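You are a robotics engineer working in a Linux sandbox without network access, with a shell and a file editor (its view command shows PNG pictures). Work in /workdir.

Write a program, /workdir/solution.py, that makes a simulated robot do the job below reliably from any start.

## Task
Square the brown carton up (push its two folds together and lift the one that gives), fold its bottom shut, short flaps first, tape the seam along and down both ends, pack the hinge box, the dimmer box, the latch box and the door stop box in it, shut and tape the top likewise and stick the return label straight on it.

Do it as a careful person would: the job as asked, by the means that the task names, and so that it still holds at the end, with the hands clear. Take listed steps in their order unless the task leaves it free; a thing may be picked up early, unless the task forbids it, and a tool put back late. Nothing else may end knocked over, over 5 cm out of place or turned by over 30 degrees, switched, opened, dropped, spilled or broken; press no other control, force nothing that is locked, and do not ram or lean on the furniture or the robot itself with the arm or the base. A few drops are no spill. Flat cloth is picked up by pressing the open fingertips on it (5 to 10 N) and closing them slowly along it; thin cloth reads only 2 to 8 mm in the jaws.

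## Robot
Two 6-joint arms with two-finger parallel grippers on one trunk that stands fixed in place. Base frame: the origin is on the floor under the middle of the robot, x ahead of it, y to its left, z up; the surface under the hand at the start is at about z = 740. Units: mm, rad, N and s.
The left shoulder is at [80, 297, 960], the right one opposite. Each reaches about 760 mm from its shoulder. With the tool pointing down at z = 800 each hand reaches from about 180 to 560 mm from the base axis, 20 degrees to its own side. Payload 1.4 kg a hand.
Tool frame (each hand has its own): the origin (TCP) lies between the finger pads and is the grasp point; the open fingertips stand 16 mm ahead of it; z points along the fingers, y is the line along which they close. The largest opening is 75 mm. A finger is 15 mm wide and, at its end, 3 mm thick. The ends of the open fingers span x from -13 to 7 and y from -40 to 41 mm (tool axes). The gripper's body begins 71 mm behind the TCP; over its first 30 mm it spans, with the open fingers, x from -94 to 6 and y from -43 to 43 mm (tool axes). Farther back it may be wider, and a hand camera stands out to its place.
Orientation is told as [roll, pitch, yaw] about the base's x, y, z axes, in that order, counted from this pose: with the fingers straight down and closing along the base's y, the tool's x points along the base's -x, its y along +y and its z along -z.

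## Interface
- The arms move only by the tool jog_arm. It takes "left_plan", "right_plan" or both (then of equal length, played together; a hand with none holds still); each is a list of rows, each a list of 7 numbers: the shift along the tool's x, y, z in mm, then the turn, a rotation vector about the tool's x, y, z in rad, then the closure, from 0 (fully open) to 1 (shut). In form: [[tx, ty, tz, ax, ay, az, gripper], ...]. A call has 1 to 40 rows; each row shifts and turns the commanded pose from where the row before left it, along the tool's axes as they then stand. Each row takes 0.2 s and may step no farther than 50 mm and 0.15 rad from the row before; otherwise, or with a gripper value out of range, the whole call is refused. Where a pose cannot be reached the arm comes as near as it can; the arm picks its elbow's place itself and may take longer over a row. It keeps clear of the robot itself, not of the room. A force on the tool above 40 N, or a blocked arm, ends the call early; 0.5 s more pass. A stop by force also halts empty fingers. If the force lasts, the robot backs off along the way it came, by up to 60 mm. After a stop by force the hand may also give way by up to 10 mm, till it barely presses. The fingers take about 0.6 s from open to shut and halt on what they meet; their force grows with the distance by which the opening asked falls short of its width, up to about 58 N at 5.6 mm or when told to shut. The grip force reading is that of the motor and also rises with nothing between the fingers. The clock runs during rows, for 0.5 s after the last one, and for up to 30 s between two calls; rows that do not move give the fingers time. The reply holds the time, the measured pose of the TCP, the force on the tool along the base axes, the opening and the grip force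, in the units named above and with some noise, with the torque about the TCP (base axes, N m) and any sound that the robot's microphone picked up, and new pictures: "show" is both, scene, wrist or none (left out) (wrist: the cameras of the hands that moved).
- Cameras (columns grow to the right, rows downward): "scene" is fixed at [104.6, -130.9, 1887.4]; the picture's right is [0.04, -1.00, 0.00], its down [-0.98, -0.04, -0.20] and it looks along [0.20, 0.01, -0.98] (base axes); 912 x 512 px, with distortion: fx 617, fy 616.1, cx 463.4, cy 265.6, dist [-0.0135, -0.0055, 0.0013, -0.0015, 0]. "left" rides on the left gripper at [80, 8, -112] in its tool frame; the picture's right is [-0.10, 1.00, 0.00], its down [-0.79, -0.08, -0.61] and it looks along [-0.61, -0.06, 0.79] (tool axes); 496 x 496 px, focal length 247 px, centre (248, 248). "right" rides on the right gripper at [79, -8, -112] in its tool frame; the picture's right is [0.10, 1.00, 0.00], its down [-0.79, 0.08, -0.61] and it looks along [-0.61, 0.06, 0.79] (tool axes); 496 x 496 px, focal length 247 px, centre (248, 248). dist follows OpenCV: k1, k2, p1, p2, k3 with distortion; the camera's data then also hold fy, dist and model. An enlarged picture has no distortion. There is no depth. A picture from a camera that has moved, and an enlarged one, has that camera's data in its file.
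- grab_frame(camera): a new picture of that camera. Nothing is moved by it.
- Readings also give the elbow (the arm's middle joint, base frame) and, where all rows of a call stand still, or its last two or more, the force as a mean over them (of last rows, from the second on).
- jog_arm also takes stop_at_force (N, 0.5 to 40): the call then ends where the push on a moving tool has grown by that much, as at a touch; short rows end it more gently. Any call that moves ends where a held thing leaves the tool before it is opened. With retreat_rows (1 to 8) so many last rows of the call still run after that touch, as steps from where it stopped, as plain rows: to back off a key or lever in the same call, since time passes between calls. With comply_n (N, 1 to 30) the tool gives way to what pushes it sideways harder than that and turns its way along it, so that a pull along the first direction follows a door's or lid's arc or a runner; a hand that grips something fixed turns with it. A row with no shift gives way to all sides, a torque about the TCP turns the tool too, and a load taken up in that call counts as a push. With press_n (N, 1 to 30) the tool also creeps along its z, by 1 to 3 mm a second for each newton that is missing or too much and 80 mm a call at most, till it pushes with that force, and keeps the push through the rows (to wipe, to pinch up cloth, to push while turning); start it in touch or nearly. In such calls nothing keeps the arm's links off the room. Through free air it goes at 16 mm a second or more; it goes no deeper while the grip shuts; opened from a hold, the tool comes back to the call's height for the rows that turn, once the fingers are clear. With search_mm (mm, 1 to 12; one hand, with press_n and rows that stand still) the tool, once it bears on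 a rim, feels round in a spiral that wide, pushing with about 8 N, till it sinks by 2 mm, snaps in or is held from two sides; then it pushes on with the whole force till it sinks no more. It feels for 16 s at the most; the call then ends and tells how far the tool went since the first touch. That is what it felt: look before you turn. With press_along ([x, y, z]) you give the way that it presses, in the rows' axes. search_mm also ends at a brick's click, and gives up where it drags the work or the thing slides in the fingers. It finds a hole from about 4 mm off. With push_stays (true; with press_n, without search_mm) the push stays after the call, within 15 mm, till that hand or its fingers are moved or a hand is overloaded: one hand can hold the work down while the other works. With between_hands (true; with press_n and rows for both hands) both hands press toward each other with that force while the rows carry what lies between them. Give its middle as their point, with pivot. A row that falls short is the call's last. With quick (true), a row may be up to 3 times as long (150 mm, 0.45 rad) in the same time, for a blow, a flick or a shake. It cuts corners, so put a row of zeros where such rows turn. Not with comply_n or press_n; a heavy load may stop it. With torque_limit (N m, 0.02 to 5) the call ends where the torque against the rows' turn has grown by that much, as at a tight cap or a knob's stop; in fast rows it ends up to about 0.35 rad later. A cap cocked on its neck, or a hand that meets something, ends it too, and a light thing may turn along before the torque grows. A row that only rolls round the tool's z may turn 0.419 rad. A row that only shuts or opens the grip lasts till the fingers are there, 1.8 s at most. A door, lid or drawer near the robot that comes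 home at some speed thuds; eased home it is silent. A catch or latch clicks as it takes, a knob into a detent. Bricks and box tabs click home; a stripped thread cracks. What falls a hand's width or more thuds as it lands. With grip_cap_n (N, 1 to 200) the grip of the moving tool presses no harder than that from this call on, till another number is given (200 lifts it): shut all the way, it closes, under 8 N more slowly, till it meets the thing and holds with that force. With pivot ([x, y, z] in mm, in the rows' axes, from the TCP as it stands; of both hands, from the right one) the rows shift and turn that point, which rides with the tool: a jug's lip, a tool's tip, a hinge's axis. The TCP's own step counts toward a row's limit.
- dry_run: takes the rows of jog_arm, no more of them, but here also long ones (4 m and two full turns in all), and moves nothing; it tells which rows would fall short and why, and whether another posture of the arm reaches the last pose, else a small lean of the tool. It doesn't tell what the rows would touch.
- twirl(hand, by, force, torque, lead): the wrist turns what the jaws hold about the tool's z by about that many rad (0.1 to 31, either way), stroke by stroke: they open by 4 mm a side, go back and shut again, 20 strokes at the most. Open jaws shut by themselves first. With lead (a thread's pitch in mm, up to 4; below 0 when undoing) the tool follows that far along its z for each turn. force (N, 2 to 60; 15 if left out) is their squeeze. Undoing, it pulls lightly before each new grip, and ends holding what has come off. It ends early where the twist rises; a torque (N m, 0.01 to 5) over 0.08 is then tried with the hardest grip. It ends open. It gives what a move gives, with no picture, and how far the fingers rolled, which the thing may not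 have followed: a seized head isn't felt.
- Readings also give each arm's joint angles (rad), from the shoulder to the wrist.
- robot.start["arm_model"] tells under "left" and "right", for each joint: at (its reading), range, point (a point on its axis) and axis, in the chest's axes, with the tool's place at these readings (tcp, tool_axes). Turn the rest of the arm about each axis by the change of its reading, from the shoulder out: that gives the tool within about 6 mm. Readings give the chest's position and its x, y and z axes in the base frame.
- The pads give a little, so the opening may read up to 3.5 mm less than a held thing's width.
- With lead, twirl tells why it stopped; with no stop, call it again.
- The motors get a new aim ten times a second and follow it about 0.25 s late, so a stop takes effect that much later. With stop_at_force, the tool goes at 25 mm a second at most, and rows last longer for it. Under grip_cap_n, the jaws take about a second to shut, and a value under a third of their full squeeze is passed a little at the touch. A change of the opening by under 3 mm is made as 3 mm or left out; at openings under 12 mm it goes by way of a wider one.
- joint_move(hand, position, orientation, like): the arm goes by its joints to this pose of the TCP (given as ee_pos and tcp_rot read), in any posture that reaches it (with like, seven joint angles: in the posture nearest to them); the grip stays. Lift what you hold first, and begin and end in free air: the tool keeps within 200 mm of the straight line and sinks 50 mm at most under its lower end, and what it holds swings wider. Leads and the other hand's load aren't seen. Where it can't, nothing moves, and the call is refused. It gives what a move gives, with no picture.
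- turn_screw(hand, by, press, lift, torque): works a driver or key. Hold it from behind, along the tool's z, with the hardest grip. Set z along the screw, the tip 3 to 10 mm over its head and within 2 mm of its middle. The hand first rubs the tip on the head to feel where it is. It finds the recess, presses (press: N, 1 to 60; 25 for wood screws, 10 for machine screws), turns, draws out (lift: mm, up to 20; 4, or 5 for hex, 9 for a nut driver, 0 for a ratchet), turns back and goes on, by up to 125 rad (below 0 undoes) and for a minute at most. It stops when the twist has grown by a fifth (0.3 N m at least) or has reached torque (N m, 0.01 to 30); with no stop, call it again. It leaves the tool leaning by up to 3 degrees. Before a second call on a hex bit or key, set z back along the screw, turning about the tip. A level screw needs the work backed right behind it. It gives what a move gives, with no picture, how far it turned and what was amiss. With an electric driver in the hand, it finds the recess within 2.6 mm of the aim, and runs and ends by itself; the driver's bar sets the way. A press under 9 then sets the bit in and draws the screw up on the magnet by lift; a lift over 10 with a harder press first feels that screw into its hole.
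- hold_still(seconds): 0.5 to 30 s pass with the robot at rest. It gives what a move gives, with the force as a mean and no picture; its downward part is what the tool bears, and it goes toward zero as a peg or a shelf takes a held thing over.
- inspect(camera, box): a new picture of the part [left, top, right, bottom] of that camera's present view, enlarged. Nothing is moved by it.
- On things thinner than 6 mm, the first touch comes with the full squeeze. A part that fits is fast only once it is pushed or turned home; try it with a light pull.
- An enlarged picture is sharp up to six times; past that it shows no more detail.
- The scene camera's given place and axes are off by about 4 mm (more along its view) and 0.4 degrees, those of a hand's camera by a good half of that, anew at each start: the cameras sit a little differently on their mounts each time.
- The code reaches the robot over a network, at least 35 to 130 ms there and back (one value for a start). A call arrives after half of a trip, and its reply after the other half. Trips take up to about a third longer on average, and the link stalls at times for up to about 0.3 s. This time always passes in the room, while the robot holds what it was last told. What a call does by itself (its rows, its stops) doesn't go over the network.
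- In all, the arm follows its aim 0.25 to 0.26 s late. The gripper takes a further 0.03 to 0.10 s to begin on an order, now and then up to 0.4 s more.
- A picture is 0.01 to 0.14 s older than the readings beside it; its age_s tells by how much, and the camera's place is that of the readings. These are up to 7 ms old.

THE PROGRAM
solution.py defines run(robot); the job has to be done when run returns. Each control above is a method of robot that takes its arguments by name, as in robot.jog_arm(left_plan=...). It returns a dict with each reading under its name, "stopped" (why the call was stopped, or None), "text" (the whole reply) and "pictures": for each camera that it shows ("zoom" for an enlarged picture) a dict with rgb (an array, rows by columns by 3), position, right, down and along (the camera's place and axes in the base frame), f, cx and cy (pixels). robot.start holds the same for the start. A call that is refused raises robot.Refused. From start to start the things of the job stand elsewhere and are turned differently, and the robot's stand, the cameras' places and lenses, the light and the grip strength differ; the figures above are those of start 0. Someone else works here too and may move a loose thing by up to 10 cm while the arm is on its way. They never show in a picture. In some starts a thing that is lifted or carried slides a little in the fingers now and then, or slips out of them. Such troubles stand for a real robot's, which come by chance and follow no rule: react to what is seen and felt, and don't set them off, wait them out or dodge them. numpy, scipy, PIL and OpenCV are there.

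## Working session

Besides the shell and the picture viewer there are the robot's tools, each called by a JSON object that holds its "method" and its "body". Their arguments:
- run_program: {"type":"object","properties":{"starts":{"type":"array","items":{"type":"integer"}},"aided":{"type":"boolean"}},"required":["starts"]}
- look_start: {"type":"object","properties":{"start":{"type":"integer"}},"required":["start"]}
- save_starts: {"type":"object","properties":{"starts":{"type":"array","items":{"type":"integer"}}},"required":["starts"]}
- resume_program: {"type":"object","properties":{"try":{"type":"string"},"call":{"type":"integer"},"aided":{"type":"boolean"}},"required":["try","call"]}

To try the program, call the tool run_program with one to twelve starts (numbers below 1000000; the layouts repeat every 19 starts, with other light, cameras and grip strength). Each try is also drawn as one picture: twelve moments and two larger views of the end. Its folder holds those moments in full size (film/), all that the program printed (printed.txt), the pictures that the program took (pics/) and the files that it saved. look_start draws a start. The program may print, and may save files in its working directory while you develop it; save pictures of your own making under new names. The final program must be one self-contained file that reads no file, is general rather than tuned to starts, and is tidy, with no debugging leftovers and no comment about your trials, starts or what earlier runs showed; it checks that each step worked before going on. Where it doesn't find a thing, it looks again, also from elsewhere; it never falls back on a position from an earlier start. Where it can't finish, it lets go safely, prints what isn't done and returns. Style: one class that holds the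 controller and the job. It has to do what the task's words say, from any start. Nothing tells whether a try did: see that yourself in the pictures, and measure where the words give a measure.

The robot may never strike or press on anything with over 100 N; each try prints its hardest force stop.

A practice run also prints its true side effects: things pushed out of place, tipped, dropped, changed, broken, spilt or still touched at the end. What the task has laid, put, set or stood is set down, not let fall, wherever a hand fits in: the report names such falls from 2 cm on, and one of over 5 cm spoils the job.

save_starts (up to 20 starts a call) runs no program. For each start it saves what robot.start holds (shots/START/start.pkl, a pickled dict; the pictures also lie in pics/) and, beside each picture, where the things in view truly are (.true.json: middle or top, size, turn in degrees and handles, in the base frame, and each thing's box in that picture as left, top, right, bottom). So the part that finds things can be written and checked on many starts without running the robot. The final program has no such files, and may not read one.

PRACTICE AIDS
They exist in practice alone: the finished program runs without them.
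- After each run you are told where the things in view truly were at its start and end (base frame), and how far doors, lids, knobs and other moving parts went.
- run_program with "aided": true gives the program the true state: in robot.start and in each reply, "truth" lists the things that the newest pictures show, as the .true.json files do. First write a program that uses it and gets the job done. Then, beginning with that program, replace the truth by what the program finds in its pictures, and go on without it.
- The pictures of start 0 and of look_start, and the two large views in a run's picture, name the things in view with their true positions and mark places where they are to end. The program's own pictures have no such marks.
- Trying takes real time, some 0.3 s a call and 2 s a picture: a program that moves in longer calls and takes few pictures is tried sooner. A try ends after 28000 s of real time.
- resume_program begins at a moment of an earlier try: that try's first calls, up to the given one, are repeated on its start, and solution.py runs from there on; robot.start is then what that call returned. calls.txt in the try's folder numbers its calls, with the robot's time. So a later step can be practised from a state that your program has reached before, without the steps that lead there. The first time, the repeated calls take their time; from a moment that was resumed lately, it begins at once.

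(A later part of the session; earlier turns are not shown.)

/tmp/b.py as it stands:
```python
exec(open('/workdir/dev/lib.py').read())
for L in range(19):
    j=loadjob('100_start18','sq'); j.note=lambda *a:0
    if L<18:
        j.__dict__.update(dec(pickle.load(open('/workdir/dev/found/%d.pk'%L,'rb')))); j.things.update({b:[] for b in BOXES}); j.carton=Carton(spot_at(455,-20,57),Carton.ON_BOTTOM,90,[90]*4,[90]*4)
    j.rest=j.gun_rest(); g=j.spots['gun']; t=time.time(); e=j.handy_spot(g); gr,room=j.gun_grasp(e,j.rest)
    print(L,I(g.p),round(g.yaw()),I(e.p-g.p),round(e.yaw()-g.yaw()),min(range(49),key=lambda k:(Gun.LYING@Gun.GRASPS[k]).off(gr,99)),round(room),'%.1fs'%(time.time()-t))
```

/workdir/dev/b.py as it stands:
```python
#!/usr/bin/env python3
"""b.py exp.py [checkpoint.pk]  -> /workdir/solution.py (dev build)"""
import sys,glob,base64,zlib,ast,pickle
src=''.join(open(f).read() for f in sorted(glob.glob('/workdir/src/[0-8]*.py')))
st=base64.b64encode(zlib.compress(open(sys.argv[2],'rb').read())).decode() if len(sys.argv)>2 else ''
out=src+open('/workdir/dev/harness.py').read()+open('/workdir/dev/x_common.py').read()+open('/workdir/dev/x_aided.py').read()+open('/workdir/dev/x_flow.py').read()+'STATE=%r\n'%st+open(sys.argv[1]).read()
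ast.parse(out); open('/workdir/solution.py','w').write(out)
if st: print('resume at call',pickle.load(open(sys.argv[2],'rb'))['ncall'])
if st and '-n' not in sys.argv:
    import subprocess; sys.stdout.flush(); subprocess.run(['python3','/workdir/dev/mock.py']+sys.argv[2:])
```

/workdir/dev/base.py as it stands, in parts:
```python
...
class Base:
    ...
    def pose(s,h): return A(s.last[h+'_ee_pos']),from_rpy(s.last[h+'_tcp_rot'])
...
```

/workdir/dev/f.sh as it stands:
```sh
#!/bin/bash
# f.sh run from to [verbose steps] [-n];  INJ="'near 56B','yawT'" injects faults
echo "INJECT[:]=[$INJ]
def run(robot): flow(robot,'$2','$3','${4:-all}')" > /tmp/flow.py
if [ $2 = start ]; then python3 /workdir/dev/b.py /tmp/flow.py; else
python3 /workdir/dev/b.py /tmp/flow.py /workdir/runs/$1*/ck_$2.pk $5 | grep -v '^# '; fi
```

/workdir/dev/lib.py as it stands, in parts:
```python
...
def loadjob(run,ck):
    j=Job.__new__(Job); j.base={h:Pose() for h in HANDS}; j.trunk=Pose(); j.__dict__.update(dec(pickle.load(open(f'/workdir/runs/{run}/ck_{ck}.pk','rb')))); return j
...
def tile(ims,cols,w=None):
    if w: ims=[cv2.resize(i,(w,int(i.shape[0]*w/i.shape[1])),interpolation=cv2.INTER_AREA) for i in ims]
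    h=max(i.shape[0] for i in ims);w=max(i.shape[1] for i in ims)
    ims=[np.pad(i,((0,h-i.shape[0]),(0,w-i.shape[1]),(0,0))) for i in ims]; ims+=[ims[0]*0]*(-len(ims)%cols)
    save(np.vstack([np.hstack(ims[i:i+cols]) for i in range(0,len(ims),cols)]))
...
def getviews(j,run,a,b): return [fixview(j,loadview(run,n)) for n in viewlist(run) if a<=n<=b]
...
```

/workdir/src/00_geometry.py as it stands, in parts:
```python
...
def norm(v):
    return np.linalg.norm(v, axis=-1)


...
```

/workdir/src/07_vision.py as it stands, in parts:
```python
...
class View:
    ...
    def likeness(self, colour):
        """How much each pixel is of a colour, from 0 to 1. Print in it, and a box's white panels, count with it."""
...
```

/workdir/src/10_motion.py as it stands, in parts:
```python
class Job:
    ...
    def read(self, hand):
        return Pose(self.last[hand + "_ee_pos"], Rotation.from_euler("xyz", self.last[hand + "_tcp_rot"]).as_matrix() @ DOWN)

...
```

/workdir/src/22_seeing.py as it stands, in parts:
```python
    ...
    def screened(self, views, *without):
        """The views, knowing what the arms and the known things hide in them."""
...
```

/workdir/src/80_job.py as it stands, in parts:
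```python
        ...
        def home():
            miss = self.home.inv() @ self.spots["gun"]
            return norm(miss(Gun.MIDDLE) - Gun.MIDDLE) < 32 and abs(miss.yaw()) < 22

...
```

```bash
cd /workdir && python3 dev/v.py 6 300 107_start1006:368-445 2>&1 | tail -3; cat dev/v.py; cat dev/lib.py; cat dev/refind.py; cat dev/gunerr.py; sed -n '/^class Gun/,/^SHAPES/p' src/05_space.py; grep -n -A14 '^SHAPES' src/05_space.py
```

```text
    ~~~~^^^^^^^^^^^^^^^^^^^^^^
  File "<string>", line 34, in tile
ValueError: max() iterable argument is empty
exec(open('/workdir/dev/lib.py').read())
"""v.py cols width run:n,n,a-b ..."""
ims=[]; W=int(sys.argv[2])
for a in sys.argv[3:]:
    run,ns=a.split(':'); run=run.replace('_','_start'); N=[n for x in ns.split(',') for n in range(int(x.split('-')[0]),int(x.split('-')[-1])+1)]
    for k in viewlist(run):
        if k in N: v=loadview(run,k); f=W/max(v.rgb.shape); im=cv2.resize(v.rgb,None,fx=f,fy=f,interpolation=cv2.INTER_AREA); cv2.putText(im,'%d %s'%(k,v.name),(2,12),0,.45,(255,255,0)); ims.append(im)
tile(ims,int(sys.argv[1]))
import glob,sys,json
exec(''.join(open(f).read() for f in sorted(glob.glob('/workdir/src/[0-8]*.py')))+open('/workdir/dev/harness.py').read())
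def loadview(run,n):
    v=View.__new__(View); v.__dict__.update(dec(pickle.load(open(f'/workdir/runs/{run}/v{n:03d}.pk','rb')))); v.rgb=cv2.imread(f'/workdir/runs/{run}/v{n:03d}.png')[...,::-1].copy(); return v
def loadtruth(run,n): return {t['name'].replace('brown carton ',''):t for t in pickle.load(open(f'/workdir/runs/{run}/t{n:03d}.pk','rb')) or []}
def viewlist(run): return sorted(int(f.split('/v')[-1][:-3]) for f in glob.glob(f'/workdir/runs/{run}/v[0-9]*.pk'))
def loadjob(run,ck):
    j=Job.__new__(Job); j.base={h:Pose() for h in HANDS}; j.trunk=Pose(); j.__dict__.update(dec(pickle.load(open(f'/workdir/runs/{run}/ck_{ck}.pk','rb')))); return j
def alltruth(s):
    T={}
    for c in ('scene','left','right'):
        for t in json.load(open(f'/workdir/shots/{s%19}/pics/000_{c}.true.json'))['things']: T[t['name'].replace('brown carton ','')]=t
    return T
def poly(im,v,Pts,col=(0,255,255),closed=True,k=1):
    Pts=vec(Pts)
    if closed: Pts=np.vstack([Pts,Pts[:1]])
    for a,b in zip(Pts[:-1],Pts[1:]):
        Q=a+(b-a)*np.linspace(0,1,12)[:,None]; Q=Q[(Q-v.pose.p)@v.pose.R[:,2]>10]
        if len(Q)>1: cv2.polylines(im,[np.round((v.project(Q)*k-.5)*16).astype(np.int32)],False,col,1,cv2.LINE_AA,4)
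def rect(v,o,ex,ey,xr,yr,sc,grid=None):
    X,Y=np.meshgrid(np.arange(xr[0],xr[1],1/sc),np.arange(yr[1],yr[0],-1/sc))
    im=v.sample(v.project(vec(o)+X[...,None]*vec(ex)+Y[...,None]*vec(ey)),v.rgb)
    if grid:
        g=im.copy()
        for x in range(int(np.ceil(xr[0]/grid)*grid),int(xr[1]),grid):
            u=int((x-xr[0])*sc); cv2.line(g,(u,0),(u,g.shape[0]),(0,255,255),1); cv2.putText(im,str(x),(u+2,12),0,.35,(255,255,0),1)
        for y in range(int(np.ceil(yr[0]/grid)*grid),int(yr[1]),grid):
            w=int((yr[1]-y)*sc); cv2.line(g,(0,w),(g.shape[1],w),(0,255,255),1); cv2.putText(im,str(y),(2,w-2),0,.35,(255,255,0),1)
        im=cv2.addWeighted(im,.75,g,.25,0)
    return im
def save(im,f='/tmp/m.png'): Image.fromarray(im).save(f)
def tile(ims,cols,w=None):
    if w: ims=[cv2.resize(i,(w,int(i.shape[0]*w/i.shape[1])),interpolation=cv2.INTER_AREA) for i in ims]
    h=max(i.shape[0] for i in ims);w=max(i.shape[1] for i in ims)
    ims=[np.pad(i,((0,h-i.shape[0]),(0,w-i.shape[1]),(0,0))) for i in ims]; ims+=[ims[0]*0]*(-len(ims)%cols)
    save(np.vstack([np.hstack(ims[i:i+cols]) for i in range(0,len(ims),cols)]))
exec(open('/workdir/dev/x_common.py').read())
def draw(im,v,parts,col=(0,255,255),k=1):
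    e=edge_points(parts); P_=np.einsum("nij,nj->ni", vec([b.pose.R for b in parts])[e[0]], e[1]) + vec([b.pose.p for b in parts])[e[0]]
    for u in v.project(P_[v.outline(parts,e,3)[0]]): cv2.circle(im,tuple(np.int32((u*k-.5)*16).tolist()),24,col,-1,cv2.LINE_AA,4)
def fixview(j,v):
    for k in 'balls grey grid arm_depth depth'.split(): setattr(v,k,None)
    v.maps={}
    if not hasattr(v,'strain'): v.strain=.5+(norm(j.goal[v.name].push[:3])/5 if v.name!='scene' else 0)
    if getattr(v,'hands',None) is None: v.hands={h:(forward(h,inverse(h,p)[0]-j.offset[h]*(v.call>24)),w) for h,(p,w) in v.arms.items()}
    return j.place_view(v)
def surveyed(run):
    j=loadjob(run,'cal'); j.things={}; j.carton=None; j.grey={}; j.held={h:None for h in HANDS}
    V=[loadview(run,n) for n in viewlist(run) if n<=j.ncall]
    for v in V:
        if not hasattr(v,'arms'):
            L=[l for l in open(f'/workdir/runs/{run}/log.txt') if 'left_ee_pos' in l and int(l.split()[0][1:])<=v.call]
            if L:
                g=lambda k:json.loads(re.search(k+r': (\[[^]]*\])',L[-1])[1]); v.arms={h:(Pose(g(h+'_ee_pos'),Rotation.from_euler('xyz',g(h+'_tcp_rot')).as_matrix()@DOWN),0) for h in HANDS}
    V=[fixview(j,v) for v in V if hasattr(v,'arms')]; j.learn_grey(V); return j,V
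def show(v,parts,reach=3,H=496):
    k=H/v.rgb.shape[0]; im=cv2.resize(v.rgb,None,fx=k,fy=k)
    e=edge_points(parts); P_=np.einsum("nij,nj->ni", vec([b.pose.R for b in parts])[e[0]], e[1]) + vec([b.pose.p for b in parts])[e[0]]
    i,out,end,clear,filled=v.outline(parts,e,reach)
    for u,c,f in zip(v.project(P_[i]),clear,filled): cv2.circle(im,tuple(np.int32((u*k-.5)*16).tolist()),32,(0,255,0) if c>.5 else (0,120,255) if f>.5 else (255,0,0),-1,cv2.LINE_AA,4)
    return im
def getviews(j,run,a,b): return [fixview(j,loadview(run,n)) for n in viewlist(run) if a<=n<=b]
def why(j,hand,way,opening,*without):
    for p in way:
        b=j.balls(hand,p,opening); G={n:distance(b,j.blocks(*[m for m in ['table','trunk','carton',*j.things] if m!=n])) for n in ['table','trunk','carton',*j.things] if n not in without}
        n=min(G,key=G.get); print(I(p.p),'room %.0f'%j.room(hand,p),I(np.degrees(inverse(hand,p)[0])),n,'%.0f'%G[n])
def found(L):
    run=[f for f in sorted(glob.glob('/workdir/runs/*/ck_found.pk')) if int(f.split('start')[-1].split('/')[0])%19==int(L)][-1].split('/')[-2]
    j=loadjob(run,'found'); j.note=lambda *a:0; j.plan_spots(); return j
def mcjob(L,ck):
    j=Job.__new__(Job); j.__dict__.update(dec(pickle.load(open(f'/tmp/mc/{L}/ck_{ck}.pk','rb')))); j.note=lambda *a:0; return j
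def recal(run):
    class R: start=pickle.load(open('/workdir/shots/%d/start.pkl'%(int(run.split('start')[1])%19),'rb'))
    j=Job(R); j.note=lambda *a:setattr(j,'noted',a); N=viewlist(run); V=[loadview(run,n) for n in N]
    for h in HANDS:
        v=next(v for v in V if v.name==h); j.mount[h]=v.hands[h][0].inv()@v.told
    print(j.calibrate(V[:15])); V=[fixview(j,v) for v in V]; return j,V
"""recalibrate and find anew, offline, on the survey pictures of runs: refind.py layouts... -> dev/found/L.pk"""
exec(open('/workdir/dev/lib.py').read())
import os; os.makedirs('/workdir/dev/found',exist_ok=True)
for L in map(int,sys.argv[1:]):
    run=[f for f in sorted(glob.glob('/workdir/runs/*/ck_found.pk')) if int(f.split('start')[-1].split('/')[0])%19==L][-1].split('/')[-2]
    class R: start=pickle.load(open('/workdir/shots/%d/start.pkl'%L,'rb'))
    old=loadjob(run,'found'); j=Job(R); notes=[]; j.note=lambda *a:notes.append(a); j.mount=old.mount; j.scene.told=old.scene.told
    V=[loadview(run,n) for n in viewlist(run) if n<=old.ncall]; t=time.time()
    j.calibrate(V[:15]); t=time.time()-t; V=[fixview(j,v) for v in V]
    j.survey_aside=lambda views,turn:j.calibrate(V[:23]); j.look_round=lambda *a:[]
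    j.find_all(V); T=alltruth(L); z=[]
    for n in ['gun','label','carton',*BOXES]:
        S=SHAPES[n][0]; s0=j.spots[n]
        z.append(fit(j.screened(V,n),lambda x:S.parts(spot_at(*x[:3])+x[3]*UP),[(*s0.p[:2],s0.yaw(),0)],(40,40,30,20),16)[0][3])
    print('%2d'%L,'%.0fs'%t,I(notes[0][1:3]),'z',vec(z),'xy',np.mean([j.trunk.inv()(j.spots[n].p)[:2]-T[n]['centre'][:2] for n in BOXES if n in T],0),'trunk',I(j.trunk.p),'%.1f'%j.trunk.yaw(),'vs old',I(j.spots['carton'].p-old.spots['carton'].p),flush=True)
    d={k:v for k,v in j.__dict__.items() if k in('spots','table','offset','base','trunk','things')}; pickle.dump(enc(d),open('/workdir/dev/found/%d.pk'%L,'wb'))
"""true pose of the gun in the true carton's frame at find_held before taping vs believed"""
exec(open('/workdir/dev/lib.py').read()); exec(open('/workdir/dev/x_aided.py').read())
import os
for run in sys.argv[1:]:
  for f in sorted(glob.glob('/workdir/runs/%s/ck_g*.pk'%run)):
    r=f.split('/')[-2]; n=int(f[-6:-3]); s=loadjob(r,'g%03d'%n)
    if s.carried['right']!='gun' or s.at('right').p[2]<900: continue
    T={}
    for k in list(range(n-8,n))+[n+1,n+2,n+3]:
        p='/workdir/runs/%s/t%03d.pk'%(r,k)
        if os.path.exists(p): T.update({t['name'].replace('brown carton ',''):t for t in pickle.load(open(p,'rb'))})
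    s.flipped=s.carton.lower.min()>80
    c,bad=Aided.true_carton(s,T); g=T['red tape gun']; C=c.pose.inv()
    ce,h=C(vec(g['centre'])),C(vec(g['handles'][0])); d=h-ce
    note=[l for l in open('/workdir/runs/%s/notes.txt'%r) if l.split()[1]=='held' and n<int(l.split()[0][1:])<=n+3][0]
    x=vec([float(v) for v in note.split('[')[1].split(']')[0].split()]); hold=s.hold['right']@Pose(x[:3],rot(np.radians(x[3:])))
    G=s.carton.pose.inv()@s.at('right')@hold.inv()@Gun.LYING; bd=G(-235,26.4,0)-G(-141,44,0)
    bz=G.R[:,2]
    rips=[int(l.split()[0][1:])-n-3 for l in open('/workdir/runs/%s/log.txt'%r) if n<int(l.split()[0][1:])<n+18 and 'rip' in l.split('heard:')[-1][:20] and 'heard:' in l]
    print(r,n,'centre err',I(ce-G(-141,44,0)),'yaw true %d believed %d'%(wrap(g['yaw']-c.spot.yaw()-90,180),wrap(heading(bz),180)),'tilt',g['tilt'],'%d'%np.degrees(np.arccos(bz[2])),'lean %d %d'%(np.degrees(np.arctan2(d[1],d[2])),np.degrees(np.arctan2(bd[1],bd[2]))),'rip',rips)
class Gun:
    """The tape gun. Its frame lies in the roller: x away from the handle, y to the roll's side, z up when it lies."""

    ROLLER = 12.0
    LYING = Pose((105, -60, 29))  # from the spot under its roll
    GRASPS = [on_handle(*style) for style in ((100, 25, 0), (79, 15, 180), (93, 34, 0), (100, 43, 0), (111, 10, 0), (79, -5, 180), (90, -25, 180))]
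    FOREHAND, BACKHAND = GRASPS[:2]
    MIDDLE, TOPS = vec(-20, -15, 29), vec((0, 0, 58), (105, -60, 56))  # of its weight; of its hub and its roller
    BALLS = np.vstack([chain((-280, 34, 0, 16), (-176, 34, 0, 16), 6), chain((0, 0, -16, 13), (0, 0, 16, 13), 3), [(-35, 20, 0, 27)],
                       [(-107 + 27 * cos(a), 60 + 27 * sin(a), 0, 29) for a in range(0, 360, 60)]])

    @staticmethod
    def blocks(place):
        return [Block(place @ Pose((-230, 34, 0)), (128, 24, 30)), Block(place @ Pose((-26, 14, 0)), (76, 52, 54))] + [
            Block(place @ Pose((-107, 60, 0), rz(turn)), (104, 43, 58)) for turn in (0, 45, 90, 135)]

    @staticmethod
    def parts(place):
        """The handle, the tape on its way to the roller, the roll and its hub, as they look."""
        return [Block(place @ Pose((-229, 34, 0)), (128, 24, 30), "red"), Block(place @ Pose((-34, 39, 0), rz(-62)), (102, 1, 48), "tape")] + [
            Block(place @ Pose((-105, 60, 0), rz(turn)), (across, across * 0.158, height), colour)
            for across, height, colour in ((106, 48, "tape"), (71, 49, "red")) for turn in range(0, 180, 18)]

    @staticmethod
    def dragged(spot, point, shift):
        """The spot that it comes to when a point of it is dragged along the table."""
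        lever = (point - Gun.MIDDLE) * (1, 1, 0)
        for _ in range(8):
            turn = np.cross(spot.R @ lever, shift / 8) / (lever @ lever + 77 ** 2)
            spot = Pose(spot(point) + shift / 8, rot(turn) @ spot.R) @ Pose(-point)
        return spot

    @staticmethod
    def upright(tilt):
        """Its axes when it is drawn along +y with the handle leaning ahead."""
        return rx(-tilt) @ vec((0, 0, -1), (0, -1, 0), (-1, 0, 0))


class Shape:
    """How a thing looks, what room it takes and how it is carried, all from its spot on the table. Its patch (colour, height
    and size) gives it away, and it is gripped across its first part."""

    def __init__(self, looks, patch, yaws, room=None, balls=None, weight=1.5, middle=(0, 0, 15), squeeze=22):
        self.looks, self.patch, self.yaws, self.room = looks, patch, yaws, room or looks
        self.balls = looks[0].balls(14) if balls is None else balls
        self.width, self.weight, self.middle, self.squeeze = looks[0].size[1], weight, middle, squeeze

    def parts(self, spot):
        return [Block(spot @ b.pose, b.size, b.colour) for b in self.looks]

    def blocks(self, spot):
        return [Block(spot @ b.pose, b.size) for b in self.room]


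def box_shapes(size, colour):
    """A box lying flat, on its side and on its end."""
    return [Shape([Block(Pose((0, 0, size[c] / 2)), (size[a], size[b], size[c]), colour)], (colour, size[c] / 2, 70), range(0, 180, 36))
            for a, b, c in ((0, 1, 2), (0, 2, 1), (1, 2, 0))]


def leaflet(thickness):
    """The propped-up leaflet. Its foot lies in shade and tells nothing."""
    foot = Pose((-67, 0, 0), ry(26.8))
    return [Block(foot @ Pose((thickness / 2, 0, 148.5)), (thickness, 420, 297), "white"), Block(foot.ahead(28), (4, 424, 60))]


BOXES = {"hinge box": box_shapes((95, 52, 28), "blue"), "dimmer box": box_shapes((100, 54, 38), "green"),
         "latch box": box_shapes((90, 45, 32), "red"), "door stop box": box_shapes((85, 50, 34), "yellow")}
LABEL = Block(Pose((0, 0, 75)), (114, 76, 1), "white")
SHAPES = {"leaflet": [Shape(leaflet(1), ("white", 133, 200), (0, -30, 30), leaflet(40))],
201:SHAPES = {"leaflet": [Shape(leaflet(1), ("white", 133, 200), (0, -30, 30), leaflet(40))],
202-          "gun": [Shape(Gun.parts(Gun.LYING), ("tape", 30, 110), range(0, 360, 45), Gun.blocks(Gun.LYING),
203-                        placed(Gun.LYING, Gun.BALLS), 3.4, Gun.MIDDLE, 200)],
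204-          "label": [Shape([LABEL, Block(Pose((26, 0, 37)), (118, 120, 74))], ("white", 75, 90), (0, -30, 30))], **BOXES,
205-          "carton": [Shape(Carton(Pose(), None, 2).blocks(), ("card", 5, 220), (0, -30, 30))]}
206-
207-
```

```bash
cd /workdir && dev/f.sh 0 start label none && tail -3 solution.py && df -h /workdir | tail -1
```

```text
STATE=''
INJECT[:]=[]
def run(robot): flow(robot,'start','label','none')
/dev/vda        252G   18G   64G  22% /
```

{"method": "run_program", "body": {"starts": [1006,1025,1004,1008], "aided": true}}

```text
start 1006: the program ran to its end; ended at 1534 s after 1120 calls; force stops 0; side effects: none; picture: runs/108_start1006/film.png
truly, at the start (base frame, mm): hinge box middle [347.0, 65.0, 754.0], turned -134.0 degrees; brown carton inside top [243.0, -140.0, 828.0], turned -133.0 degrees; dimmer box middle [461.0, -278.0, 759.0], turned -146.0 degrees; latch box middle [417.0, 6.0, 756.0], turned -101.0 degrees; door stop box middle [578.0, -145.0, 757.0], turned 43.0 degrees; return label middle [-12.0, -621.0, 815.0], turned -133.0 degrees; brown carton left top flap middle [365.0, -207.0, 749.0], turned to 0.0 degrees (shut 90.0, open 0.0); brown carton front top flap middle [344.0, -235.0, 742.0], turned to 0.0 degrees (shut 90.0, open 0.0); leaflet middle [475.0, -476.0, 873.0], turned -133.0 degrees; brown carton back top flap middle [228.0, -359.0, 752.0], turned to 0.0 degrees (shut 90.0, open 0.0); brown carton left wall middle [300.0, -145.0, 749.0], turned to 2.0 degrees (shut 90.0, open 0.0); brown carton back wall middle [159.0, -295.0, 752.0], turned to 178.0 degrees (shut 90.0, open 0.0); brown carton left bottom flap middle [235.0, -84.0, 749.0], turned to 0.0 degrees (shut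 90.0, open 0.0); brown carton front bottom flap middle [208.0, -107.0, 742.0], turned to 0.0 degrees (shut 90.0, open 0.0); brown carton back bottom flap middle [91.0, -230.0, 752.0], turned to 0.0 degrees (shut 90.0, open 0.0); red tape gun middle [21.0, -468.0, 769.0], turned -41.0 degrees
truly, at the end (base frame, mm): brown carton middle [434.0, 82.0, 792.0], turned 9.0 degrees; dimmer box middle [390.0, 25.0, 766.0], turned 7.0 degrees; return label middle [458.0, -46.0, 845.0], turned -80.0 degrees; brown carton back top flap middle [457.0, -46.0, 843.0], turned to 90.2 degrees (shut 90.0, open 0.0); brown carton left top flap middle [372.0, -15.0, 839.0], turned to 90.0 degrees (shut 90.0, open 0.0); brown carton back wall middle [464.0, -89.0, 792.0], turned to 90.8 degrees (shut 90.0, open 0.0); brown carton front top flap middle [441.0, 40.0, 843.0], turned to 90.2 degrees (shut 90.0, open 0.0); brown carton left wall middle [329.0, -23.0, 792.0], turned to 89.2 degrees (shut 90.0, open 0.0); leaflet middle [475.0, -476.0, 873.0], turned -133.0 degrees; brown carton right top flap middle [527.0, 9.0, 839.0], turned to 90.0 degrees (shut 90.0, open 0.0); brown carton right wall middle [570.0, 16.0, 792.0], turned to 89.2 degrees (shut 90.0, open 0.0)
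truly, parts that move: brown carton left top flap turns from 90 (shut) to 0 (open) degrees: 0 at the start, 0 to 127.9 on the way, 90 at the end; brown carton front top flap turns from 90 (shut) to 0 (open) degrees: 0 at the start, -18.4 to 90.3 on the way, 90.2 at the end; brown carton back top flap turns from 90 (shut) to 0 (open) degrees: 0 at the start, -17 to 90.3 on the way, 90.2 at the end; brown carton left wall turns from 90 (shut) to 0 (open) degrees: 2 at the start, 2 to 135 on the way, 89.2 at the end; brown carton back wall turns from 90 (shut) to 0 (open) degrees: 178 at the start, 45 to 178 on the way, 90.8 at the end; brown carton left bottom flap turns from 90 (shut) to 0 (open) degrees: 0 at the start, -0.1 to 140.1 on the way, 89.7 at the end; brown carton front bottom flap turns from 90 (shut) to 0 (open) degrees: 0 at the start, -24.2 to 90.3 on the way, 90 at the end; brown carton back bottom flap turns from 90 (shut) to 0 (open) degrees: 0 at the start, -20.5 to 90.3 on the way, 90 at the end
  search #91 hinge box True sc91 (-28,-6,-2)
  held #105 latch box [-9.9  0.2 -8.2  0.   6.4 -0.1] 90.6
  !! room right -8.7 call 106
  !! room right -15.4 call 107
  !! room right -21.9 call 108
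  !! room right -29.0 call 109
  !! room right -28.0 call 110
  [111] the right hand was held back
While making room, the right hand was held back.
  !! room right -0.0 call 114
  !! room right -0.8 call 145
  search #152 latch box True sc85 (-31,-11,-3)
  door stop box moved 8.7 #156
  !! room right -0.0 call 165
  search #177 door stop box True sc90 (-31,-4,-3)
 carton #215 (419,-34,-21) sq2 sc82 err(11,-18,-3,0) (0,0,0,0) (0,0,0,0)
  search #281 gun False sc18 
  search #281 gun False sc17 
  search #313 gun False sc33 
  gun moved 24.0 #313
  gun moved 49.7 #337
  gun moved 18.5 #361
  gun moved 17.6 #383
!! grasp 3 3
  held #397 gun [-1.  -1.   3.   0.5  0.3  0.1] 37.5
# left a short flap [14] -0 (0.0s)
  !! room left -0.1 call 438
  !! room left -1.5 call 439
  !! room left -1.6 call 440
  !! room left -0.4 call 441
  search #703 hinge box True sc86 (-29,-6,-2)
  search #751 latch box True sc79 (-32,-11,-3)
  search #782 door stop box True sc89 (-31,-4,-3)
  search #819 hinge box False sc20 
  hinge box moved 10.8 #822
!! grasp 4 4
  search #1053 gun False sc24 
  gun moved 19.6 #1053
DONE label #1120

start 1025: the program ran to its end; ended at 1407 s after 1033 calls; force stops 0; side effects: none; picture: runs/108_start1025/film.png
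truly, at the start (base frame, mm): brown carton middle [276.0, -171.0, 742.0], turned -133.0 degrees; hinge box middle [347.0, 65.0, 754.0], turned -134.0 degrees; brown carton inside top [243.0, -140.0, 828.0], turned -133.0 degrees; dimmer box middle [461.0, -278.0, 759.0], turned -146.0 degrees; latch box middle [417.0, 6.0, 756.0], turned -101.0 degrees; door stop box middle [578.0, -145.0, 757.0], turned 43.0 degrees; return label middle [-12.0, -621.0, 815.0], turned -133.0 degrees; brown carton back top flap middle [228.0, -359.0, 752.0], turned to 0.0 degrees (shut 90.0, open 0.0); brown carton front top flap middle [344.0, -235.0, 742.0], turned to 0.0 degrees (shut 90.0, open 0.0); brown carton left top flap middle [365.0, -207.0, 749.0], turned to 0.0 degrees (shut 90.0, open 0.0); brown carton back wall middle [159.0, -295.0, 752.0], turned to 178.0 degrees (shut 90.0, open 0.0); brown carton left wall middle [300.0, -145.0, 749.0], turned to 2.0 degrees (shut 90.0, open 0.0); leaflet middle [475.0, -476.0, 873.0], turned -133.0 degrees; brown carton back bottom flap middle [91.0, -230.0, 752.0], turned to 0.0 degrees (shut 90.0, open 0.0); brown carton front bottom flap middle [208.0, -107.0, 742.0], turned to 0.0 degrees (shut 90.0, open 0.0); brown carton left bottom flap middle [235.0, -84.0, 749.0], turned to 0.0 degrees (shut 90.0, open 0.0)
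truly, at the end (base frame, mm): brown carton middle [496.0, 81.0, 792.0], turned -29.0 degrees; return label middle [-12.0, -621.0, 815.0], turned -133.0 degrees; brown carton left top flap middle [387.0, 43.0, 839.0], turned to 90.0 degrees (shut 90.0, open 0.0); brown carton left wall middle [348.0, 64.0, 792.0], turned to 89.2 degrees (shut 90.0, open 0.0); red tape gun middle [65.0, -505.0, 769.0], turned -21.0 degrees; brown carton front top flap middle [475.0, 43.0, 843.0], turned to 90.3 degrees (shut 90.0, open 0.0); brown carton back top flap middle [435.0, -34.0, 843.0], turned to 90.2 degrees (shut 90.0, open 0.0); brown carton left bottom flap middle [387.0, 43.0, 745.0], turned to 89.7 degrees (shut 90.0, open 0.0); brown carton back wall middle [414.0, -72.0, 792.0], turned to 90.8 degrees (shut 90.0, open 0.0); brown carton right top flap middle [524.0, -34.0, 839.0], turned to 90.0 degrees (shut 90.0, open 0.0); label feeder middle [7.0, -639.0, 777.0], turned -133.0 degrees; leaflet middle [475.0, -476.0, 873.0], turned -133.0 degrees; brown carton right wall middle [562.0, -54.0, 792.0], turned to 89.2 degrees (shut 90.0, open 0.0)
truly, parts that move: brown carton back top flap turns from 90 (shut) to 0 (open) degrees: 0 at the start, -16.6 to 90.3 on the way, 90.2 at the end; brown carton front top flap turns from 90 (shut) to 0 (open) degrees: 0 at the start, -17.8 to 90.3 on the way, 90.3 at the end; brown carton left top flap turns from 90 (shut) to 0 (open) degrees: 0 at the start, -0.3 to 127.9 on the way, 90 at the end; brown carton back wall turns from 90 (shut) to 0 (open) degrees: 178 at the start, 45 to 178 on the way, 90.8 at the end; brown carton left wall turns from 90 (shut) to 0 (open) degrees: 2 at the start, 2 to 135 on the way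, 89.2 at the end; brown carton back bottom flap turns from 90 (shut) to 0 (open) degrees: 0 at the start, -16.7 to 90.3 on the way, 90 at the end; brown carton front bottom flap turns from 90 (shut) to 0 (open) degrees: 0 at the start, -22.9 to 90.3 on the way, 90 at the end; brown carton left bottom flap turns from 90 (shut) to 0 (open) degrees: 0 at the start, -0.5 to 141.4 on the way, 89.7 at the end
  search #114 latch box True sc91 (-32,-11,-3)
  !! room right -0.0 call 126
  !! room right -0.4 call 130
  search #140 door stop box True sc83 (-31,-4,-2)
 carton #178 (421,-29,-21) sq2 sc79 err(12,-18,-3,0) (0,0,0,0) (0,0,0,0)
  search #246 gun False sc-1 
  search #246 gun False sc0 
  search #280 gun False sc-5 
  search #280 gun False sc22 
  gun moved 26.3 #292
!! grasp 4 -1
# left a short flap [14] -0 (0.0s)
  !! room left -0.0 call 348
  !! room left -1.5 call 349
  !! room left -1.5 call 350
  !! room left -0.4 call 351
  search #618 hinge box True sc84 (-28,-5,-3)
  search #643 hinge box False sc24 
  hinge box moved 16.8 #646
  search #669 door stop box True sc89 (-30,-4,-2)
  search #704 latch box True sc93 (-32,-11,-3)
  search #739 hinge box False sc23 
  search #742 dimmer box False sc33 
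!! grasp 4 5
  search #975 gun False sc-37 
  search #975 gun True sc30 (-17,-7,-61)
  gun moved 86.2 #975
  search #979 gun True sc50 (-19,-8,-58)
  gun moved 8.2 #979
  search #1000 gun False sc-26 
  search #1000 gun False sc-42 
  search #1012 gun False sc23 
  search #1012 gun False sc7 
  search #1012 gun False sc-6 
  [1013] the gun is not to be seen
While sliding the tape gun home, the gun is not to be seen.
# right the gun ['.', 92, 90] 5 (0.1s)
  search #1019 gun False sc-31 
  search #1019 gun False sc-30 
  search #1030 gun False sc23 
  search #1030 gun True sc25 (-19,-6,89)
  gun moved 78.0 #1030
  [1031] the gun was moved
While sliding the tape gun home, the gun was moved.
FAILED in home #1033 Failed('sliding the tape gun home did not succeed') [('repeat', 1430)]

start 1004: the program ran to its end; ended at 1111 s after 809 calls; force stops 0; side effects: none; picture: runs/108_start1004/film.png
truly, at the start (base frame, mm): brown carton middle [418.0, 138.0, 742.0], turned -84.0 degrees; hinge box middle [262.0, 372.0, 754.0], turned -76.0 degrees; brown carton inside top [374.0, 134.0, 828.0], turned -84.0 degrees; dimmer box middle [367.0, 340.0, 759.0], turned -88.0 degrees; latch box middle [456.0, 361.0, 756.0], turned -104.0 degrees; door stop box middle [537.0, 331.0, 757.0], turned 77.0 degrees; return label middle [325.0, -447.0, 815.0], turned -115.0 degrees; brown carton back bottom flap middle [342.0, -40.0, 752.0], turned to 0.0 degrees (shut 90.0, open 0.0); brown carton right bottom flap middle [350.0, -75.0, 745.0], turned to -0.0 degrees (shut 90.0, open 0.0); brown carton front bottom flap middle [325.0, 129.0, 742.0], turned to 0.0 degrees (shut 90.0, open 0.0); brown carton back wall middle [435.0, -31.0, 752.0], turned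 to 178.0 degrees (shut 90.0, open 0.0); brown carton left bottom flap middle [325.0, 164.0, 749.0], turned to 0.0 degrees (shut 90.0, open 0.0); brown carton right wall middle [439.0, -66.0, 745.0], turned to 2.0 degrees (shut 90.0, open 0.0); brown carton left wall middle [415.0, 173.0, 749.0], turned to 2.0 degrees (shut 90.0, open 0.0); brown carton back top flap middle [529.0, -22.0, 752.0], turned to 0.0 degrees (shut 90.0, open 0.0); brown carton right top flap middle [529.0, -57.0, 745.0], turned to -0.0 degrees (shut 90.0, open 0.0)
truly, at the end (base frame, mm): brown carton middle [452.0, 64.0, 792.0], turned 6.0 degrees; return label middle [467.0, -66.0, 845.0], turned -83.0 degrees; brown carton left top flap middle [384.0, -30.0, 839.0], turned to 89.9 degrees (shut 90.0, open 0.0); brown carton back top flap middle [468.0, -65.0, 843.0], turned to 90.2 degrees (shut 90.0, open 0.0); brown carton left wall middle [342.0, -35.0, 792.0], turned to 89.2 degrees (shut 90.0, open 0.0); brown carton back wall middle [473.0, -108.0, 792.0], turned to 90.8 degrees (shut 90.0, open 0.0); brown carton front top flap middle [457.0, 21.0, 843.0], turned to 90.2 degrees (shut 90.0, open 0.0); red tape gun middle [410.0, -280.0, 769.0], turned -11.0 degrees; brown carton right top flap middle [541.0, -14.0, 839.0], turned to 89.9 degrees (shut 90.0, open 0.0); label feeder middle [348.0, -458.0, 777.0], turned -115.0 degrees; brown carton right wall middle [584.0, -9.0, 792.0], turned to 89.2 degrees (shut 90.0, open 0.0)
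truly, parts that move: brown carton back bottom flap turns from 90 (shut) to 0 (open) degrees: 0 at the start, -18.3 to 90.3 on the way, 90 at the end; brown carton right bottom flap turns from 90 (shut) to 0 (open) degrees: -0 at the start, -0.3 to 131.9 on the way, 89.7 at the end; brown carton front bottom flap turns from 90 (shut) to 0 (open) degrees: 0 at the start, -23.7 to 90.3 on the way, 90 at the end; brown carton back wall turns from 90 (shut) to 0 (open) degrees: 178 at the start, 45 to 178 on the way, 90.8 at the end; brown carton left bottom flap turns from 90 (shut) to 0 (open) degrees: 0 at the start, -0.2 to 141 on the way, 89.7 at the end; brown carton right wall turns from 90 (shut) to 0 (open) degrees: 2 at the start, 2 to 135 on the way, 89.2 at the end; brown carton left wall turns from 90 (shut) to 0 (open) degrees: 2 at the start, 2 to 135 on the way, 89.2 at the end; brown carton back top flap turns from 90 (shut) to 0 (open) degrees: 0 at the start, -16.1 to 90.3 on the way, 90.2 at the end
  search #404 hinge box False sc24 
  search #436 hinge box False sc27 
  search #529 hinge box False sc20 
  hinge box moved 11.3 #532
DONE label #809

start 1008: the program ran to its end; ended at 1127 s after 872 calls; force stops 0; side effects: none; picture: runs/108_start1008/film.png
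truly, at the start (base frame, mm): brown carton middle [363.0, 109.0, 742.0], turned -73.0 degrees; hinge box middle [378.0, 297.0, 754.0], turned -175.0 degrees; brown carton inside top [320.0, 96.0, 828.0], turned -73.0 degrees; dimmer box middle [314.0, 411.0, 759.0], turned 138.0 degrees; latch box middle [612.0, 282.0, 756.0], turned -78.0 degrees; door stop box middle [457.0, 453.0, 757.0], turned -34.0 degrees; return label middle [436.0, -440.0, 815.0], turned -78.0 degrees; brown carton back bottom flap middle [322.0, -81.0, 752.0], turned to 0.0 degrees (shut 90.0, open 0.0); brown carton front bottom flap middle [273.0, 82.0, 742.0], turned to 0.0 degrees (shut 90.0, open 0.0); brown carton left bottom flap middle [267.0, 117.0, 749.0], turned to 0.0 degrees (shut 90.0, open 0.0); brown carton right bottom flap middle [335.0, -114.0, 745.0], turned to -0.0 degrees (shut 90.0, open 0.0); brown carton back wall middle [412.0, -54.0, 752.0], turned to 178.0 degrees (shut 90.0, open 0.0); brown carton left wall middle [353.0, 142.0, 749.0], turned to 2.0 degrees (shut 90.0, open 0.0); brown carton right wall middle [422.0, -88.0, 745.0], turned to 2.0 degrees (shut 90.0, open 0.0); brown carton back top flap middle [502.0, -28.0, 752.0], turned to 0.0 degrees (shut 90.0, open 0.0); brown carton front top flap middle [453.0, 135.0, 742.0], turned to 0.0 degrees (shut 90.0, open 0.0)
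truly, at the end (base frame, mm): brown carton middle [434.0, 72.0, 792.0], turned 8.0 degrees; return label middle [453.0, -58.0, 845.0], turned -81.0 degrees; brown carton left top flap middle [370.0, -25.0, 839.0], turned to 90.0 degrees (shut 90.0, open 0.0); brown carton back top flap middle [455.0, -57.0, 843.0], turned to 90.2 degrees (shut 90.0, open 0.0); brown carton left wall middle [327.0, -31.0, 792.0], turned to 89.1 degrees (shut 90.0, open 0.0); brown carton front top flap middle [440.0, 29.0, 843.0], turned to 90.2 degrees (shut 90.0, open 0.0); brown carton back wall middle [462.0, -100.0, 792.0], turned to 90.9 degrees (shut 90.0, open 0.0); brown carton left bottom flap middle [370.0, -25.0, 745.0], turned to 89.7 degrees (shut 90.0, open 0.0); red tape gun middle [511.0, -229.0, 769.0], turned 5.0 degrees; brown carton back bottom flap middle [455.0, -57.0, 742.0], turned to 90.0 degrees (shut 90.0, open 0.0); brown carton right top flap middle [526.0, -3.0, 839.0], turned to 90.0 degrees (shut 90.0, open 0.0); label feeder middle [462.0, -435.0, 777.0], turned -78.0 degrees; brown carton right wall middle [568.0, 4.0, 792.0], turned to 89.1 degrees (shut 90.0, open 0.0)
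truly, parts that move: brown carton back bottom flap turns from 90 (shut) to 0 (open) degrees: 0 at the start, -18.4 to 90.3 on the way, 90 at the end; brown carton front bottom flap turns from 90 (shut) to 0 (open) degrees: 0 at the start, -23.9 to 90.3 on the way, 90 at the end; brown carton left bottom flap turns from 90 (shut) to 0 (open) degrees: 0 at the start, 0 to 138.1 on the way, 89.7 at the end; brown carton right bottom flap turns from 90 (shut) to 0 (open) degrees: -0 at the start, -0.6 to 134.3 on the way, 89.7 at the end; brown carton back wall turns from 90 (shut) to 0 (open) degrees: 178 at the start, 45 to 178 on the way, 90.9 at the end; brown carton left wall turns from 90 (shut) to 0 (open) degrees: 2 at the start, 2 to 135 on the way, 89.1 at the end; brown carton right wall turns from 90 (shut) to 0 (open) degrees: 2 at the start, 2 to 135 on the way, 89.1 at the end; brown carton back top flap turns from 90 (shut) to 0 (open) degrees: 0 at the start, -17 to 90.3 on the way, 90.2 at the end
  search #401 dimmer box False sc23 
  [417] STOP stopped in row 8 (left hand): the held thing left the tool; the commanded pose is now the 
  [418] the hinge box slipped out
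While packing, the hinge box slipped out.
  hinge box moved 10.1 #423
  search #454 dimmer box False sc23 
  dimmer box moved 8.0 #457
  search #573 hinge box False sc35 
  hinge box moved 13.6 #576
  search #576 dimmer box False sc12 
  search #579 dimmer box False sc31 
  dimmer box moved 19.5 #582
  [775] STOP stopped in row 6 (right hand): the held thing left the tool; the commanded pose is now the
  [776] the gun slipped out
While moving the tape gun, the gun slipped out.
  gun moved 10.4 #781
  gun moved 9.5 #805
DONE label #872
```

```bash
cd /workdir && ls runs/108_start1025/ck_* | xargs -n1 basename | tr '\n' ' '; cat > /tmp/g.py <<'E'
exec(open('/workdir/dev/lib.py').read())
run='108_start1025'; j=loadjob(run,'taped1')
V=getviews(j,run,970,1031); ims=[]
for v in j.screened(V,'gun'):
    k=250/v.rgb.shape[0]; im=cv2.resize(v.rgb,None,fx=k,fy=k)[:,:250]; cv2.putText(im,'%d %s'%(v.call,v.name),(2,12),0,.45,(255,255,0))
    l=np.dstack([v.likeness('red'),v.likeness('tape'),cv2.resize(np.float32(v.depth<norm(v.pose.p-j.home.p)-40),v.rgb.shape[1::-1])*.6]); l=cv2.resize(np.uint8(l*255),None,fx=k,fy=k)[:,:250]
    ims+= [im,l]
print(len(ims)); tile(ims[:48],8)
E
python3 /tmp/g.py
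```

```text
ck_c143.pk ck_c148.pk ck_c170.pk ck_c175.pk ck_c203.pk ck_c208.pk ck_c238.pk ck_c318.pk ck_c322.pk ck_c332.pk ck_c338.pk ck_c428.pk ck_c503.pk ck_c512.pk ck_c517.pk ck_c546.pk ck_c550.pk ck_c560.pk ck_c565.pk ck_c577.pk ck_c611.pk ck_c643.pk ck_c646.pk ck_c650.pk ck_c662.pk ck_c697.pk ck_c726.pk ck_c727.pk ck_c739.pk ck_c748.pk ck_c753.pk ck_c843.pk ck_c917.pk ck_cal.pk ck_found.pk ck_g056.pk ck_g078.pk ck_g101.pk ck_g127.pk ck_g303.pk ck_g430.pk ck_g487.pk ck_g593.pk ck_g627.pk ck_g679.pk ck_g711.pk ck_g845.pk ck_g902.pk ck_g937.pk ck_packed.pk ck_sq.pk ck_stand.pk ck_taped0.pk ck_taped1.pk ck_up.pk 64
```

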